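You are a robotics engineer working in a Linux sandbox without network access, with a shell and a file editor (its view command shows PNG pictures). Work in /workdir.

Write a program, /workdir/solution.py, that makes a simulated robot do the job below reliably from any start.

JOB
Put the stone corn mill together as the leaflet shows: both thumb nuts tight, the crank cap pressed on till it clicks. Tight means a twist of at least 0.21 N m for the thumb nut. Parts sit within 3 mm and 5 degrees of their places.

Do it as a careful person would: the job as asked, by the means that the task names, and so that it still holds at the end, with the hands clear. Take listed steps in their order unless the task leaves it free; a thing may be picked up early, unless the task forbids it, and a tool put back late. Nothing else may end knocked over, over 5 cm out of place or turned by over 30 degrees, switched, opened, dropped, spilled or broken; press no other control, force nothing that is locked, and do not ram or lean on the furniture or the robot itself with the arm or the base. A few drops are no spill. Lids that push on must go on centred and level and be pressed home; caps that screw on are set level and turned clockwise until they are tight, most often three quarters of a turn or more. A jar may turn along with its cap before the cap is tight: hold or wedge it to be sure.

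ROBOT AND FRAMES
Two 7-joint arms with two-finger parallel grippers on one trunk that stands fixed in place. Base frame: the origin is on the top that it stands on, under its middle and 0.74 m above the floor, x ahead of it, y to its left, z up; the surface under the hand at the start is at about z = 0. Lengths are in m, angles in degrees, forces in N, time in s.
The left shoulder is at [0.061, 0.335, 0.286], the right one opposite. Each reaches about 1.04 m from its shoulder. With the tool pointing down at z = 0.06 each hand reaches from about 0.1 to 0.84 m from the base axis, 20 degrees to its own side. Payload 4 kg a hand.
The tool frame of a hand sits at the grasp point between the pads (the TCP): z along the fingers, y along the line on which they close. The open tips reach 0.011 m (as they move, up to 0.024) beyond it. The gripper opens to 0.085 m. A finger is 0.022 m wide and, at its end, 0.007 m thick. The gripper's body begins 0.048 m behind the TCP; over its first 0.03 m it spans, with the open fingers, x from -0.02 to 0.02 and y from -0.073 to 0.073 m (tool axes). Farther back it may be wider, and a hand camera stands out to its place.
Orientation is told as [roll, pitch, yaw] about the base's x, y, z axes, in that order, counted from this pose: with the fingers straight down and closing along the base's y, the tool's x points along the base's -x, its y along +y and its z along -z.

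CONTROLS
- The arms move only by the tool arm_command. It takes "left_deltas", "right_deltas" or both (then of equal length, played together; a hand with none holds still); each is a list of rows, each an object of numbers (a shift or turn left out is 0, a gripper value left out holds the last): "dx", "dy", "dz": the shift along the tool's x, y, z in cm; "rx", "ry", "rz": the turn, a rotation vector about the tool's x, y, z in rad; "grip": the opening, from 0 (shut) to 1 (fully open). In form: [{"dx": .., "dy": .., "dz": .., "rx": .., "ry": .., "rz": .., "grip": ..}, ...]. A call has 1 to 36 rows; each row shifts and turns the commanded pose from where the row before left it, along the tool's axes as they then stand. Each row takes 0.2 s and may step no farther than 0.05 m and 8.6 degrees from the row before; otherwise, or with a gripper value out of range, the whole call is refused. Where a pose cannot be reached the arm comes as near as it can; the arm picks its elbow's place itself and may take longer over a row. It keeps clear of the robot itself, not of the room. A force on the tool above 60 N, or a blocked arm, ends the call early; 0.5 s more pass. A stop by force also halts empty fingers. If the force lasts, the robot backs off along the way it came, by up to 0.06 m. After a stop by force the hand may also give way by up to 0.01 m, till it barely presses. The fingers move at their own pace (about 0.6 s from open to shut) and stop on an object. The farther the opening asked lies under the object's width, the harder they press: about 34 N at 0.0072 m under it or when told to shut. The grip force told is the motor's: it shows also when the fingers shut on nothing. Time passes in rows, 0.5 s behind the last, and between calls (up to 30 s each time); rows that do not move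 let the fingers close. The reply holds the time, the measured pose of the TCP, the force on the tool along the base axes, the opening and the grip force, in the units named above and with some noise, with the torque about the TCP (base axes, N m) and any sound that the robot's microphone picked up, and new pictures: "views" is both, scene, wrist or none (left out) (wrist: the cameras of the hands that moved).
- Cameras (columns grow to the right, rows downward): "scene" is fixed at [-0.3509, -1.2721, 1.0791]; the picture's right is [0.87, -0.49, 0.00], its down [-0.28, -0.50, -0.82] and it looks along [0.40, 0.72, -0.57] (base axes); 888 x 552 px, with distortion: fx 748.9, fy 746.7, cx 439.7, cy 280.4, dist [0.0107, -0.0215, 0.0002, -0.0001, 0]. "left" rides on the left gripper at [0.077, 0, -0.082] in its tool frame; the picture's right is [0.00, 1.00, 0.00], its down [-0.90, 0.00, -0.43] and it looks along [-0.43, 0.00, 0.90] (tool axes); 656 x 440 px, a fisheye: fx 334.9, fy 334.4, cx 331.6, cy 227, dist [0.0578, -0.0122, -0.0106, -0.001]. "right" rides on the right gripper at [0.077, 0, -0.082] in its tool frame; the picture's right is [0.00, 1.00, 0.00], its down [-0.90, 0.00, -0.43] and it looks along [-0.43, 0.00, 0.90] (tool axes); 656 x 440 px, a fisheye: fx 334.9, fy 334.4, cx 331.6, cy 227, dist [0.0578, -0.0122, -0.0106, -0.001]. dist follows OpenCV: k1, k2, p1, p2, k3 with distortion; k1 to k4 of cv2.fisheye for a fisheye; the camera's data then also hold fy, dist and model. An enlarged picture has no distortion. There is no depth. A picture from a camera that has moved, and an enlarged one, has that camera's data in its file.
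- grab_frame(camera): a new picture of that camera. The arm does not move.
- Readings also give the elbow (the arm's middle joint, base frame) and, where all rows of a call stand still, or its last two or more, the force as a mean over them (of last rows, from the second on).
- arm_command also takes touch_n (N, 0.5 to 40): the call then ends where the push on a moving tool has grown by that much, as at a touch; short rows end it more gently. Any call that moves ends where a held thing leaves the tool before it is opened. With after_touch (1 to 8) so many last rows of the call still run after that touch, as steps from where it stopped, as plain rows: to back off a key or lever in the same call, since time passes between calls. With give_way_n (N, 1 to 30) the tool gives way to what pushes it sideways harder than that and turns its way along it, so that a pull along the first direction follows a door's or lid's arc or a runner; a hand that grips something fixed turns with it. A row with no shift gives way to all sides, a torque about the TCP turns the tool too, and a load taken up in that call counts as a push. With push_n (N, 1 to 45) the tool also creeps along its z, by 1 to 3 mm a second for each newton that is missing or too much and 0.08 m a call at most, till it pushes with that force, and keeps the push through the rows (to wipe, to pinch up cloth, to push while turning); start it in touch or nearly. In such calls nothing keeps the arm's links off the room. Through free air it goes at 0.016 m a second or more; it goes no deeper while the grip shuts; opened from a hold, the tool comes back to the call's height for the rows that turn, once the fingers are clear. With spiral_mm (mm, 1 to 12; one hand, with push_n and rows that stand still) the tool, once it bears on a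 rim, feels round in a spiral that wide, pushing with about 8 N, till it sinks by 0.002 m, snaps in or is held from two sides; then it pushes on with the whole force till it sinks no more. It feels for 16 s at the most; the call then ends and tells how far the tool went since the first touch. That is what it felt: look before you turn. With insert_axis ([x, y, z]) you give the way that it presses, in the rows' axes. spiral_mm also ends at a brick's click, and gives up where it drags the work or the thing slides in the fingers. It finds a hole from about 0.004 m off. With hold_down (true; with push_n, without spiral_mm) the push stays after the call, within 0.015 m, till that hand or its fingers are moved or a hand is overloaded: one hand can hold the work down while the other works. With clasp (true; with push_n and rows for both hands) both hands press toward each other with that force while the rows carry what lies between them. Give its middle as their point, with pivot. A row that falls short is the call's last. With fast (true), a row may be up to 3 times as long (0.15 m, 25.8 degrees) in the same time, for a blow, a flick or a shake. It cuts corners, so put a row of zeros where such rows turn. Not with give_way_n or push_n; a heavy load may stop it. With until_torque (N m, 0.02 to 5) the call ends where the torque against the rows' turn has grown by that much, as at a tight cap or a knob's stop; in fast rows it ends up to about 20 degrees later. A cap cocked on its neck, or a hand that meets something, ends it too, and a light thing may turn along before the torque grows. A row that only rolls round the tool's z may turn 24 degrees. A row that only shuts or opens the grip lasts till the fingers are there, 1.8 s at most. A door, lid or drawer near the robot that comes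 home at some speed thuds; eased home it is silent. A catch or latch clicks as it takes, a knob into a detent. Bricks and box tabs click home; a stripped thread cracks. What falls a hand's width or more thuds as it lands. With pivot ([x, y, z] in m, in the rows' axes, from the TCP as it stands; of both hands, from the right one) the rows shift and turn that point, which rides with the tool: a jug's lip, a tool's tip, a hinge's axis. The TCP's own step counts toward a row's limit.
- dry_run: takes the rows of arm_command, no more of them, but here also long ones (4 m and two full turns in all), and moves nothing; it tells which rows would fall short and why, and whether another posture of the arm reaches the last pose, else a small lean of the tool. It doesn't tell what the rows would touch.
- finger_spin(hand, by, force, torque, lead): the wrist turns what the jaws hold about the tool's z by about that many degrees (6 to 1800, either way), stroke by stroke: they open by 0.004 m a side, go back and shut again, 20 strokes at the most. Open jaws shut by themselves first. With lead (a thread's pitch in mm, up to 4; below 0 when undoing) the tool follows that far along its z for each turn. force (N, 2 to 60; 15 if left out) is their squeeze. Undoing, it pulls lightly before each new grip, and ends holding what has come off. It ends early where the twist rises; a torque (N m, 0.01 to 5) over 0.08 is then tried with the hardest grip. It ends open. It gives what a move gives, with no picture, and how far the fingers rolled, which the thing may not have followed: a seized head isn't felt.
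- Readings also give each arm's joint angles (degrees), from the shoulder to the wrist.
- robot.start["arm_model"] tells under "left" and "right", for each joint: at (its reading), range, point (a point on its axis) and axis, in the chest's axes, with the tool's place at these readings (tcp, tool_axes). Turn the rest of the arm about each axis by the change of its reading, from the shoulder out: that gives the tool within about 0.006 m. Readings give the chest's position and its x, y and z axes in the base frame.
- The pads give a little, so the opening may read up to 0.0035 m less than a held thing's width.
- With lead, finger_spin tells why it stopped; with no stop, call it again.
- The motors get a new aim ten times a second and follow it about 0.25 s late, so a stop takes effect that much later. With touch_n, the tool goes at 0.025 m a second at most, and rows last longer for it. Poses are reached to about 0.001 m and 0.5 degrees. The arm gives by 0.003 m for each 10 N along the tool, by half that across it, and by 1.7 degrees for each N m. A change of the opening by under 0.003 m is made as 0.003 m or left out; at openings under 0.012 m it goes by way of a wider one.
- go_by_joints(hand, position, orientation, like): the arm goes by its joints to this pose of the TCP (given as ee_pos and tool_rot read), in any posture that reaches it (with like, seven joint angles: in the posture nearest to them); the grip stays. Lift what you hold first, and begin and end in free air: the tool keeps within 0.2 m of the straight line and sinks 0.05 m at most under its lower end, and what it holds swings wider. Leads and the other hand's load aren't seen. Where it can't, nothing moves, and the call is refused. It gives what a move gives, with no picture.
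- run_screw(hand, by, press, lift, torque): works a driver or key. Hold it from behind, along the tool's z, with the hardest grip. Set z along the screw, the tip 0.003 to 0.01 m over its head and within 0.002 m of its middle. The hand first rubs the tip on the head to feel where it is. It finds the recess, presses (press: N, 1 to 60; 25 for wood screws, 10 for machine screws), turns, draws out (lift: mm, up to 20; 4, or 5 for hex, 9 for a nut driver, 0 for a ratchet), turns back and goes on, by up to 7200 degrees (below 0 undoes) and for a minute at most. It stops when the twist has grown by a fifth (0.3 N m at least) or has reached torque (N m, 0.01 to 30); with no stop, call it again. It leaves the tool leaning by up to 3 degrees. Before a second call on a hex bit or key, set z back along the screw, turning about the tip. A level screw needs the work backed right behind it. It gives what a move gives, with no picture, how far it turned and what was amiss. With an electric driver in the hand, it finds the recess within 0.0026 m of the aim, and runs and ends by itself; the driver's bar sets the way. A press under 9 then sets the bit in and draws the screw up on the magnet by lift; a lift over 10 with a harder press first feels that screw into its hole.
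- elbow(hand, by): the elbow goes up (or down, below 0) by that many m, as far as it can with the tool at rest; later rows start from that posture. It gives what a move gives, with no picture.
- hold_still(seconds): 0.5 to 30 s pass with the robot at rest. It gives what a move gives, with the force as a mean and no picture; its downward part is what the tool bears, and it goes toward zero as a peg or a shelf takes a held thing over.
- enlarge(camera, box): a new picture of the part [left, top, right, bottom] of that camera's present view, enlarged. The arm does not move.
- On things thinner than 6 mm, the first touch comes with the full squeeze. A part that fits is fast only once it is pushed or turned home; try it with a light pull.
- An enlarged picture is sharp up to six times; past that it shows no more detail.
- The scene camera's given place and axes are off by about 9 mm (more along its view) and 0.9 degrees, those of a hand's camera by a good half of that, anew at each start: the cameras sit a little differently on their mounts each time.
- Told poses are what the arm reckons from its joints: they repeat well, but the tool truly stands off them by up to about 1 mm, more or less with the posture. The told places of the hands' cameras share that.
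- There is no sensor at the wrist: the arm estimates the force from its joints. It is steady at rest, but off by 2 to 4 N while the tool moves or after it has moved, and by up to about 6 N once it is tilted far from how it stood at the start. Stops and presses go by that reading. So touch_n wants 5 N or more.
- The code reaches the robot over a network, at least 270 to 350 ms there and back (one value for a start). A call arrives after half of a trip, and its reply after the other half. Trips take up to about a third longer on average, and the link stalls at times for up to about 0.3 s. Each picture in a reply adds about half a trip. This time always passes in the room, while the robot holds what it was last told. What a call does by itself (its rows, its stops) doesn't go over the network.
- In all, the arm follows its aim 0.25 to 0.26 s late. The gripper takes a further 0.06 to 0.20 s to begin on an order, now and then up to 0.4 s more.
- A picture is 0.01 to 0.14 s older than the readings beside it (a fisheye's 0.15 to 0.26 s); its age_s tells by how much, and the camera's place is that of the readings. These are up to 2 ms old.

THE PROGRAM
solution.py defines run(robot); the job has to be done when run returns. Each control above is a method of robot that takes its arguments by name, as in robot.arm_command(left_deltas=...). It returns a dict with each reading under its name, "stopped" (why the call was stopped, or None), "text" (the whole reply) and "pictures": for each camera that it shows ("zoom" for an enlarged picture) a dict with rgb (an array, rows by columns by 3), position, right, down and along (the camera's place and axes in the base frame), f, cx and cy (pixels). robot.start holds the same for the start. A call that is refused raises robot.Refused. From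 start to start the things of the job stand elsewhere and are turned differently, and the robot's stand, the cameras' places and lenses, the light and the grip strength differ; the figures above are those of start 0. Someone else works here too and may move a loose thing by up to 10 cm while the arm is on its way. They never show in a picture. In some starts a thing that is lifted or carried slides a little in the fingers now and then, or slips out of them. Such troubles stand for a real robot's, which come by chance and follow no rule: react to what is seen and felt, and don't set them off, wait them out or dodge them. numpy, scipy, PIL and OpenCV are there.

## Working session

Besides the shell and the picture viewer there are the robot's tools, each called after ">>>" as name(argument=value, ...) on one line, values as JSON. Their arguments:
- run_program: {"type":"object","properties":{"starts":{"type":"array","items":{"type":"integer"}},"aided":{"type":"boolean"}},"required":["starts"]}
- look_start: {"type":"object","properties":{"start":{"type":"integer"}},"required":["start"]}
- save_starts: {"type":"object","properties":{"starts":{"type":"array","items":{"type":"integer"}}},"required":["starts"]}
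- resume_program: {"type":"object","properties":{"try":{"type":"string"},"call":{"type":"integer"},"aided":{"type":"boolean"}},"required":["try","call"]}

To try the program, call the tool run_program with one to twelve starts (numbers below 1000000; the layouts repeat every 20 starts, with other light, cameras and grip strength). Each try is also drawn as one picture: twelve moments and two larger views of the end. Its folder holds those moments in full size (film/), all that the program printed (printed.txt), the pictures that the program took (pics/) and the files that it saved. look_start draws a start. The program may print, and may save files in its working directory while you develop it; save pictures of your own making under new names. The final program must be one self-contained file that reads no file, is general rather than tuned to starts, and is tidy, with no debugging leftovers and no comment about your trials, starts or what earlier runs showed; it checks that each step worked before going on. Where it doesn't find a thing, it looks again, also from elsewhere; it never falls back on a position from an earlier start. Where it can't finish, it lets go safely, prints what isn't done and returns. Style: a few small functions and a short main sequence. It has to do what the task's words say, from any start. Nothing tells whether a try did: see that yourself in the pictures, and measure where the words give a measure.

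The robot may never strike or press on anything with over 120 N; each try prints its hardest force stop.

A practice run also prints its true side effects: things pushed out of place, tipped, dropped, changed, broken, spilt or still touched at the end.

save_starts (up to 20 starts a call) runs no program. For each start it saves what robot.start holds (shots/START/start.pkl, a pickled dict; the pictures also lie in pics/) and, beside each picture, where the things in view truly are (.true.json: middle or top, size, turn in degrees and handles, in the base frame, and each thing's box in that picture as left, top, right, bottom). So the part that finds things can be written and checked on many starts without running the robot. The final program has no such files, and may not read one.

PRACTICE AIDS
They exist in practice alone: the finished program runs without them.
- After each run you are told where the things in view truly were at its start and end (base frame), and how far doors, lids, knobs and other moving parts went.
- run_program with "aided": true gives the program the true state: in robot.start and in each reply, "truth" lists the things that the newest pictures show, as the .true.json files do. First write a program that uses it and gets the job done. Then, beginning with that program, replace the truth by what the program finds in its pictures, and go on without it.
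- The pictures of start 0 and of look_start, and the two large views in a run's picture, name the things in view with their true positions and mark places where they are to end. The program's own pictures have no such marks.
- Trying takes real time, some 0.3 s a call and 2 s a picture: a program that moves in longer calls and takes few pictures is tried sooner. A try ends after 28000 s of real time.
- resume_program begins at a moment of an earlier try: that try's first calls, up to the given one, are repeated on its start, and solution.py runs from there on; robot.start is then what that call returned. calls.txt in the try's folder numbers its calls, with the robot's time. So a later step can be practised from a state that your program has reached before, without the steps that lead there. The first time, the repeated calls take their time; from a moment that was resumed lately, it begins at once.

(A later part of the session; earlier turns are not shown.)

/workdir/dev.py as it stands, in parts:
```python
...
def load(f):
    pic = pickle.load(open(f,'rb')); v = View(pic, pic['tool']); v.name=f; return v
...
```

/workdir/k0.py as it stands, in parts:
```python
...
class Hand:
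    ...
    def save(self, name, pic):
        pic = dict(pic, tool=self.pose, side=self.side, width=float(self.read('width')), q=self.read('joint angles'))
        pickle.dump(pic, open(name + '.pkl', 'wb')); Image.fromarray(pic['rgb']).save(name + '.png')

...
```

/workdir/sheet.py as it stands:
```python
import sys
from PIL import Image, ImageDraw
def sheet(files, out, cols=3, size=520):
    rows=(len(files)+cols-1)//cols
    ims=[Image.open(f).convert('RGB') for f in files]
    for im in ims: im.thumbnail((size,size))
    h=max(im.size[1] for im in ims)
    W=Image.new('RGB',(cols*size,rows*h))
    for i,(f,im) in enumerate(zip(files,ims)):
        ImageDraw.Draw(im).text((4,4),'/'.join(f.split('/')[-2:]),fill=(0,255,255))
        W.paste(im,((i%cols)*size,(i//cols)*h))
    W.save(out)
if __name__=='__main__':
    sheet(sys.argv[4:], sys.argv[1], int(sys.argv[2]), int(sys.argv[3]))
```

View /workdir/v/a.png

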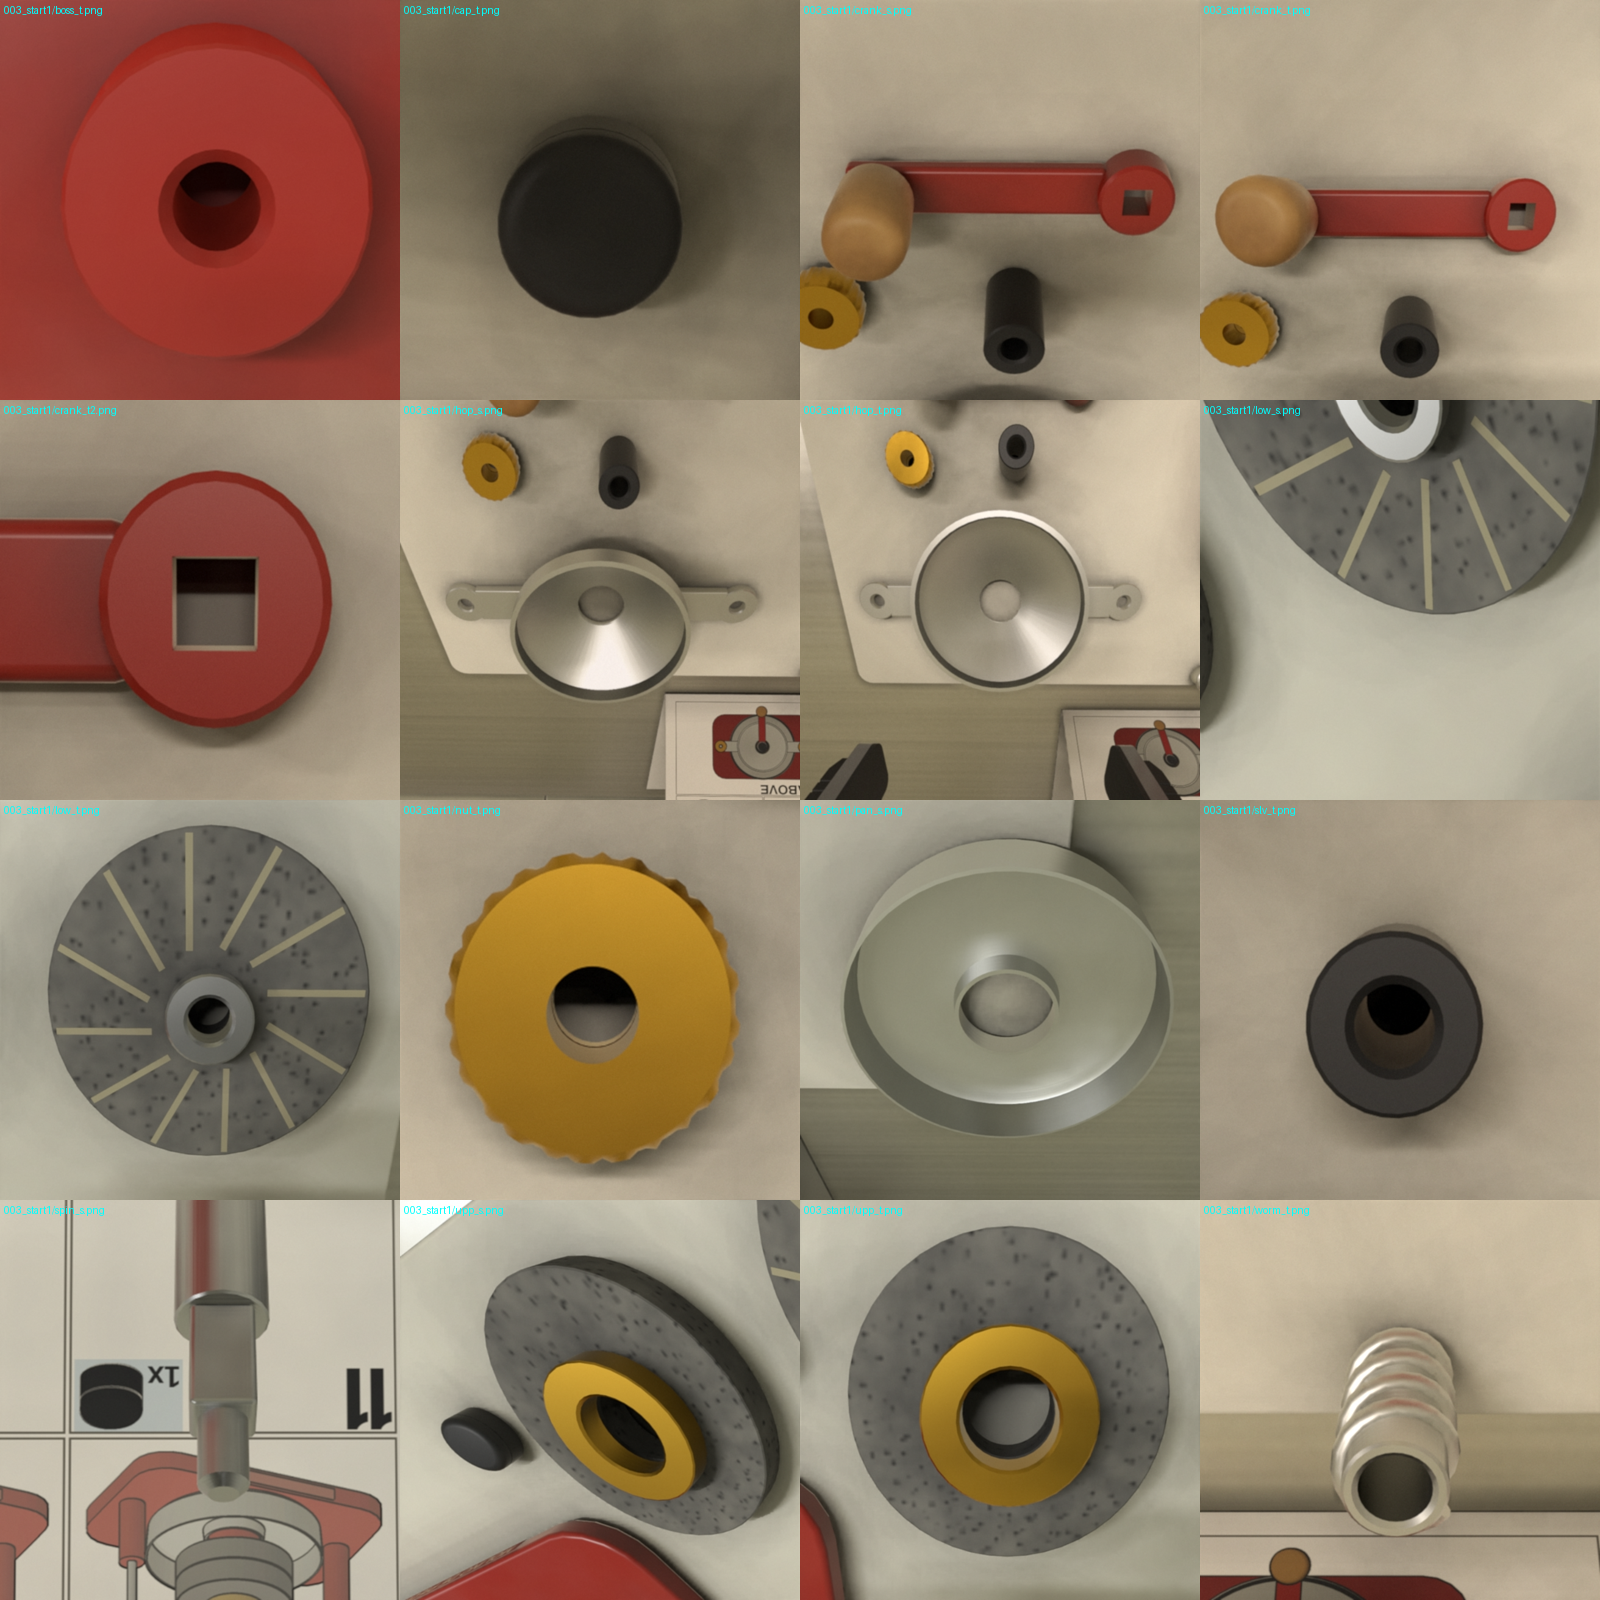

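```bash
cd /workdir && python3 - <<'E'
from PIL import Image
ims=[Image.open(f'runs/002_start1/{n}.png').rotate(180) for n in ('z12','z11','z10','z02','z01','z00')]
print([i.size for i in ims])
W=Image.new('RGB',(656*3,656*2))
for i,im in enumerate(ims): W.paste(im,((i%3)*656,(i//3)*656))
W.save('v/a.png')
E
```

```text
[(656, 656), (656, 656), (656, 656), (656, 656), (656, 656), (656, 656)]
```

View /workdir/v/a.png

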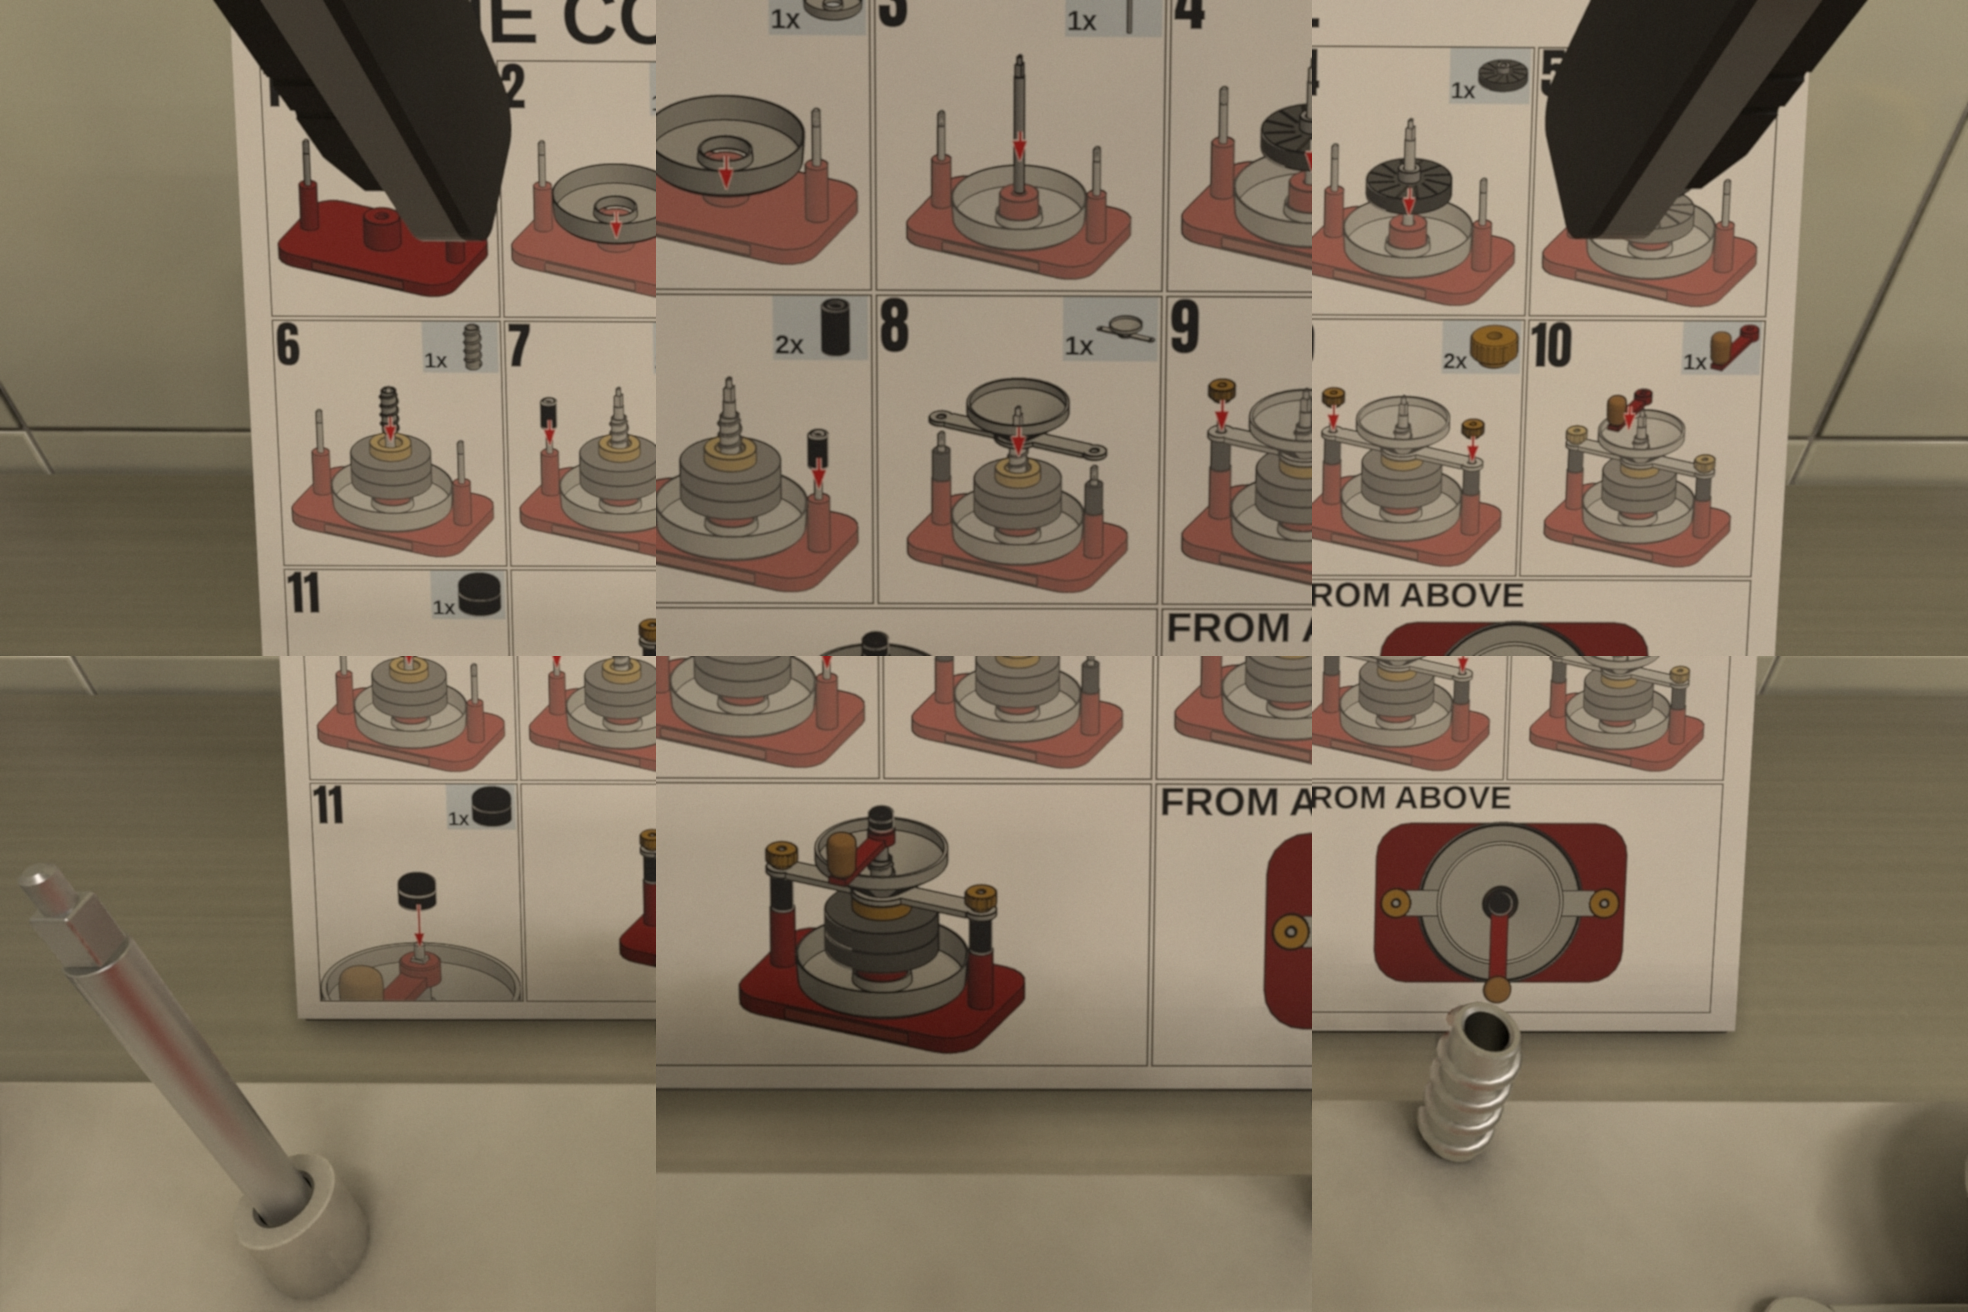

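```bash
cd /workdir && cut -c1-230 runs/004_start0/printed.txt | head -60; echo; cut -c1-230 runs/005_start10/printed.txt | head -30
```

```text
[7.3] right joints [ 0.4002 -0.4     0.3397] err [ 0.2  0.  -0.3] [-0.1  0.3  0.2] F[ 1.3  2.7 -0.1] M[-0.33  0.31  0.04] w0.0851 q[-16.    5.5  -4.7  94.7   0.6  80.1  11.4] 
    like [-12.   5.   0.  95.   0.  80.  12.]
[15.7] left joints [0.4001 0.3002 0.3398] err [ 0.1  0.2 -0.2] [0.1 0.  0. ] F[0.9 0.4 0.4] M[-0.08  0.05 -0.06] w0.0851 q[ 5.1  4.4  0.3 95.9  0.1 79.8 -4.9] 
    like [ 5.  4.  0. 96.  0. 80. -5.]
clock: 15.7
left_ee_pos: [0.4001, 0.3002, 0.3398]
left_tool_rot: [-0.1, 0.0, -180.0]
left_ft_force: [0.9, 0.4, 0.4]
left_moment: [-0.08, 0.05, -0.06]
left_width: 0.0851
left_grip_force: 0.0
left_joint angles: [5.1, 4.4, 0.3, 95.9, 0.1, 79.8, -4.9]
left_elbow: [0.092, 0.3321, 0.7052]
right_ee_pos: [0.4002, -0.3999, 0.3396]
right_tool_rot: [0.1, -0.3, -179.8]
right_ft_force: [1.4, 2.8, -0.1]
right_moment: [-0.34, 0.3, 0.06]
right_width: 0.0851
right_grip_force: 0.0
right_joint angles: [-16.0, 5.5, -4.8, 94.7, 0.6, 80.1, 11.4]
right_elbow: [0.097, -0.3461, 0.7048]
chest position: [-0.0001, -0.0001, 0.2859]
chest axes: [[1.0, 0.0, 0.0], [0.0, 1.0, 0.0], [0.0, 0.0, 1.0]]
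[20.5] left move [ 0.3655 -0.0341  0.184 ] err [-0.7045 -1.0069  0.7676] [0.09 0.21 0.1 ] F[-1.1  0.3  3.2] M[-0.05 -0.22  0.24] w0.0851 q[ 37.3  30.8 -19.2  90.7  11.   60.5  -9.6] 
[25.8] left move [ 0.3657 -0.0457  0.1836] err [0.6069 0.0955 0.3676] [-0.29 -0.12 -0.1 ] F[-0.9  0.6  0.4] M[-0.18 -0.13 -0.01] w0.0851 q[ 52.4  29.9   2.7  90.1  -1.7  59.7 -89. ] 
[33.4] left move [ 0.3786 -0.0334  0.1826] err [-0.3069  0.8045 -0.6324] [0.  0.  0.1] F[0.  1.9 0.9] M[-0.21  0.03  0.17] w0.0851 q[ 23.9  36.5 -40.7  88.8  25.5  64.2  69.6] 
[42.1] left move [ 0.372  -0.1178  0.2747] err [ 0.  -0.8  0.7] [-0.  -0.3 -0.2] F[ 1.5 -1.4  0.6] M[ 0.13  0.2  -0.05] w0.0851 q[  62.7   34.    14.4   65.8   -7.9   81.  -139.2] 
[49.3] left move [ 0.4007 -0.0746  0.1761] err [-0.6106  0.331   0.9778] [0.09 0.2  0.14] F[ 1.6 -1.8  1.5] M[-0.09  0.2   0.1 ] w0.0851 q[ 44.9  57.8 -15.   43.9  10.3 104.6  -5.6] 
[54.2] left move [ 0.3597 -0.1117  0.2341] err [0.3763 0.191  0.2924] [-0.02 -0.1   0.3 ] F[-0.2  0.   1.7] M[ 0.02 -0.04 -0.15] w0.0851 q[ 38.9  37.3 -31.3  72.7  19.1  75.   29.8] 
[59.8] left move [0.4013 0.3003 0.3393] err [ 1.3  0.3 -0.7] [-0.1  0.2 -0.4] F[-1.1 -0.6  1.6] M[ 0.04 -0.25  0.07] w0.0851 q[ 0.8  4.8 -4.3 95.5  0.3 79.9 -4.7] 
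[63.2] right move [ 0.3672 -0.046   0.1841] err [1.5755 0.3755 0.8676] [ 0.21 -0.07  0.  ] F[-0.5  1.2  0.4] M[-0.24 -0.03  0.01] w0.0851 q[ 26.4  24.3 -22.3 102.2  10.9  55.4  -8.1] 
[68.7] right move [ 0.3785 -0.047   0.1828] err [ 0.1245 -0.6245 -0.4324] [-0.07 -0.07 -0.1 ] F[-1.   1.5 -0.5] M[-0.33 -0.2   0.17] w0.0851 q[ 12.1  30.3 -43.5 100.2  24.   59.2  70.7] 
[76.3] right move [ 0.3652 -0.0335  0.1833] err [-0.4245  0.1245  0.0676] [ 0.07 -0.07 -0.  ] F[-0.7  1.5  1.1] M[-0.22 -0.24  0.28] w0.0851 q[ 43.7  23.3  -0.4 101.5   0.2  55.1 -89.1] 
[85.0] right move [ 0.4491 -0.0335  0.2755] err [ 0.393 -0.211  1.5  ] [ 0.01 -0.1  -0.1 ] F[ 0.1  1.6 -1.4] M[-0.2   0.09  0.25] w0.0851 q[  7.1  35.9 -54.7  77.2  29.1  81.3 124.2] 
[92.2] right move [ 0.4036 -0.008   0.175 ] err [-0.6435 -0.2435 -0.1222] [-0.16  0.41  0.01] F[-0.8  1.3 -0.2] M[-0.19 -0.24  0.48] w0.0851 q[ 35.9  48.9 -16.3  63.3  10.2  94.7  -6. ] 
[97.2] right move [ 0.4443 -0.0462  0.2347] err [-0.4222  0.1624  0.8924] [ 0.18 -0.22 -0.1 ] F[ 0.3  2.2 -0.3] M[-0.33  0.04  0.08] w0.0851 q[ 32.6  26.4  -5.6  86.    2.7  67.4 -43.8] 
[102.1] right move [ 0.4003 -0.3991  0.3402] err [0.3 0.9 0.2] [-0.2 -0.1 -0. ] F[-0.3  0.7 -0.8] M[-0.33  0.    0.17] w0.0851 q[-3.7  4.9  8.8 95.3 -0.6 79.8 12.5] 
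[104.6] left move [0.5005 0.3108 0.1581] err [0.5598 0.8    0.5963] [-0.1 -0.1 -0. ] F[-0.1  0.2  2.2] M[0.03 0.05 0.04] w0.0851 q[  0.3  27.3  -2.9 100.5   1.6  52.2  -3.8] 
[110.0] left move [0.5198 0.2684 0.144 ] err [-0.2    -0.5887 -0.8105] [0.2  0.09 0.23] F[ 0.  -1.2  2.4] M[-0.11 -0.05  0.03] w0.0851 q[  9.5  36.8 -16.6  92.3  31.6  64.8  49.2] 
skip lower 0 [ 13.4902   2.3595   0.     142.3924   0.      35.2481   6.5098]
[114.6] left move [0.3102 0.248  0.1349] err [0.1828 0.7047 0.3476] [ 0.06 -0.05 -0.16] F[1.4 0.1 3. ] M[-0.33 -0.11  0.3 ] w0.0851 q[ 19.2  35.  -11.  106.8  12.5  74.1   2.6] 
[118.8] left move [0.2529 0.1476 0.1413] err [-0.3857 -1.0313  0.1148] [-0.03 -0.09  0.1 ] F[0.5 0.3 1.9] M[-0.21 -0.01  0.01] w0.0851 q[ 28.   11.  -17.4 131.9   5.4  37.6 -29.5] 
[123.8] left move [0.3149 0.1615 0.1351] err [ 0.5735 -0.0505 -0.4524] [-0.03  0.21 -0.26] F[-1.7 -0.6  2.5] M[ 0.18 -0.39  0.22] w0.0851 q[  7.4  33.1  -5.  110.  -21.9  66.  -27.8] 
[129.6] left move [0.4771 0.134  0.2252] err [-0.2095  0.8757  0.1908] [ 0.05 -0.09  0.1 ] F[-0.5  0.3  0.4] M[-0.15 -0.19 -0.05] w0.0851 q[ 10.8  26.6 -21.3  89.7  10.4  65.7  25.6] 
[133.6] left move [0.4814 0.1093 0.2083] err [-0.6    -0.5109  0.4544] [0.1 0.  0.1] F[-0.2 -1.7  2.4] M[-0.23  0.06  0.14] w0.0851 q[ 37.   48.4 -16.2  66.4  36.1 100.2  34. ] 
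[137.1] left move [0.4815 0.117  0.2196] err [ -0.5    -23.1891  11.7544] [   0.     -0.27 -136.44] F[ 0.3 -1.8  2.3] M[-0.27 -0.16 -0.05] w0.0851 q[ 37.   57.2  13.9  43.7   1.8 117.7  21.5] 
[139.7] left move [0.4827 0.1164 0.2243] err [  82.7 -183.6 -115.7] [ 15.91  36.87 -44.58] F[ 0.3 -2.4  2.6] M[-0.19 -0.2  -0.06] w0.0851 q[ 37.   56.6  13.9  43.6   1.9 117.6  21.4] 
[142.2] right move [ 0.4476 -0.3014  0.185 ] err [0.4834 0.6    0.1778] [ 0.1  0.1 -0. ] F[-1.5  1.4  0.9] M[-0.14 -0.2   0.12] w0.0851 q[  6.   19.    2.7 107.9  -1.2  53.1  -2.7] 
[146.2] right move [ 0.5275 -0.3267  0.1382] err [-0.3776 -0.7225  0.0183] [-0.27 -0.01  0.07] F[ 0.1  0.  -0.9] M[-0.1  -0.01  0.13] w0.0851 q[ -2.6  56.1   6.   58.1 -12.  100.4 -11. ] 
[150.5] right move [ 0.3071 -0.2969  0.1456] err [0.3362 0.1    0.4148] [0.3 0.  0. ] F[0.7 1.6 0. ] M[-0.27  0.2   0.29] w0.0851 q[  7.3   7.6   0.4 134.5  -0.5  37.9  -6.5] 
[154.8] right move [ 0.382  -0.3156  0.1259] err [-0.4826 -0.2258  0.1898] [ 0.01 -0.22  0.24] F[-1.   1.2  0.3] M[-0.03 -0.11  0.16] w0.0851 q[ -1.9  40.2   5.6  96.  -11.   78.4  -6.9] 
skip nut 0 [ -2.4367   8.8322   0.     148.0265   0.      23.1413   2.4367]
[159.2] right move [ 0.2984 -0.3668  0.0753] err [0.7424 0.0518 0.0021] [-0.15  0.27 -0.24] F[-0.6  0.1 -0.1] M[-0.28 -0.12  0.18] w0.0851 q[-21.8  41.6  14.3 116.7 -27.5  64.4  -3.2] 
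[165.0] right move [ 0.3422 -0.242   0.1133] err [-0.7992  0.      1.0926] [-0.1 -0.1  0.1] F[0.8 1.9 0.6] M[-0.37  0.24  0.08] w0.0851 q[ 14.6  17.5  -3.3 129.8   2.1  32.6 -19.4] 
[170.7] right move [ 0.3907 -0.2669  0.0867] err [ 0.472  -0.2563 -0.2949] [ 0.17  0.1  -0.1 ] F[-0.4 -0.7  0.2] M[-0.1  -0.14 -0.01] w0.0851 q[ -6.9  39.7   8.1 109.8 -33.9  62.3 -21.3] 
[178.7] right move [ 0.2498 -0.1205  0.1018] err [-0.2    -0.4992 -0.4074] [ 0.2 -0.1 -0. ] F[-0.8  2.1  1. ] M[-0.12  0.01  0.26] w0.0851 q[ 30.6  19.6 -20.9 132.5  13.9  29.7  27.5] 
[184.1] right move [ 0.2346 -0.0781  0.0803] err [ 0.2982 -0.1634 -0.7704] [-0.18 -0.13  0.16] F[-0.1  2.1  0. ] M[-0.36  0.11  0.13] w0.0851 q[ 57.7  33.2 -28.8 128.   54.6  49.4  20. ] 
[189.4] right move [ 0.4304 -0.0594  0.2199] err [-72.6     -7.3992  96.6926] [-6.75 -0.97 16.28] F[0.1 1.2 0. ] M[-0.15  0.16  0.19] w0.0851 q[  7.1  38.3 -56.9  87.5  37.3  77.7  36.6] 
[191.5] right move [ 0.4301 -0.0592  0.22  ] err [ -72.9    -103.2971  102.0051] [28.02  3.94 16.1 ] F[0.1 1.2 0. ] M[-0.13  0.16  0.19] w0.0851 q[  7.2  38.2 -56.9  87.6  37.3  77.7  36.6] 
[195.9] right move [ 0.491  -0.1807  0.0603] err [-1.  -0.7  0.3] [ 0.05  0.09 -0.1 ] F[1.  0.4 0. ] M[-0.07  0.14  0.1 ] w0.0851 q[ -6.7  46.1 -40.6 102.1  39.6  47.2   6.4] 

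-110.53729966830954
[9.2] right joints [ 0.4001 -0.2993  0.2001] err [0.1 0.7 0.1] [-0.15  0.16 -0.06] F[ 1.4  0.  -0.2] M[ 0.02  0.17 -0.03] w0.0851 q[  4.   12.4  -1.2 114.2   0.5  53.6 -26.1] 
    like [  5.  12.   0. 114.   0.  53. -26.]
[11.7] right grip 0.025 [ 0.4001 -0.3002  0.1999]  F[ 1.3  0.2 -0.3] M[-0.04  0.17 -0.01] w0.0256 q[  3.9  12.4  -1.2 114.2   0.5  53.6 -26. ] 
[15.7] right move [ 0.3999 -0.2999  0.2   ] err [-0.1  0.1  0. ] [ 0.25 -0.2   0.14] F[-0.9  0.1 -1.2] M[-0.06 -0.03 -0.01] w0.0256 q[ -8.7  12.9 -15.9 114.2   4.1  53.2  60.3] 
[18.0] right grip 0.085 [ 0.3999 -0.2999  0.2   ]  F[-0.8 -0.1 -1.1] M[-0.03 -0.02 -0.02] w0.0851 q[ -8.7  12.9 -15.9 114.2   4.1  53.2  60.2] 
[19.8] right grip 0.085 [ 0.3999 -0.2999  0.2   ]  F[-0.8 -0.1 -1.2] M[-0.05 -0.01 -0.03] w0.0851 q[ -8.7  12.9 -15.9 114.2   4.1  53.2  60.2] 
[21.9] right grip 0.05 [ 0.3999 -0.2999  0.2   ]  F[-0.8  0.  -1.2] M[-0.05 -0.02 -0.01] w0.0504 q[ -8.7  12.9 -15.9 114.2   4.1  53.2  60.2] 
[24.0] right grip 0.024 [ 0.3999 -0.2999  0.1999]  F[-0.8  0.  -1.1] M[-0.06 -0.01 -0.02] w0.0243 q[ -8.7  12.9 -15.9 114.2   4.1  53.2  60.2] 
[26.0] right grip 0.012 [ 0.3999 -0.2999  0.1999]  F[-0.9  0.1 -1. ] M[-0.07 -0.02 -0.02] w0.0125 q[ -8.7  12.9 -15.9 114.2   4.1  53.2  60.2] 
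```

```bash
cd /workdir && python3 sheet.py v/a.png 3 560 runs/005_start10/{front25,side25,fing24}.png; python3 - <<'E'
import pickle
s=pickle.load(open('/workdir/shots/0/start.pkl','rb'))
print([k for k in s]); 
import pprint; pprint.pprint(s['arm_model']['left'],width=200,compact=True)
E
```

```text
['stopped', 'text', 'clock', 'left_ee_pos', 'left_tool_rot', 'left_ft_force', 'left_moment', 'left_width', 'left_grip_force', 'left_joint angles', 'left_elbow', 'right_ee_pos', 'right_tool_rot', 'right_ft_force', 'right_moment', 'right_width', 'right_grip_force', 'right_joint angles', 'right_elbow', 'chest position', 'chest axes', 'pictures', 'arm_model']
{'at': [8.13, 21.34, -28.65, 87.69, 10.43, 73.61, 141.92],
 'axis': [[0.0, 0.0, -1.0], [0.1415, 0.9899, 0.0], [0.3602, -0.0515, 0.9315], [0.5663, 0.8056, -0.1744], [0.7553, -0.5919, -0.2816], [0.6167, 0.7872, -0.0007], [0.0001, -0.001, -1.0]],
 'point': [[0.06, 0.33, -0.1283], [0.0608, 0.3353, 0.0], [0.1374, 0.3308, 0.196], [0.2096, 0.3148, 0.3931], [0.3634, 0.1863, 0.3355], [0.4433, 0.1235, 0.3057], [0.4432, 0.1232, 0.1382]],
 'range': [[-175.0, 175.0], [-126.0, 126.0], [-175.0, 175.0], [2.0, 145.0], [-175.0, 175.0], [-117.0, 117.0], [-175.0, 175.0]],
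 'slides': [False, False, False, False, False, False, False],
 'tcp': [0.4432, 0.1231, -0.0038],
 'tool_axes': [[-1.0, -0.0001, -0.0001], [-0.0001, 1.0, -0.001], [0.0001, -0.001, -1.0]]}
```

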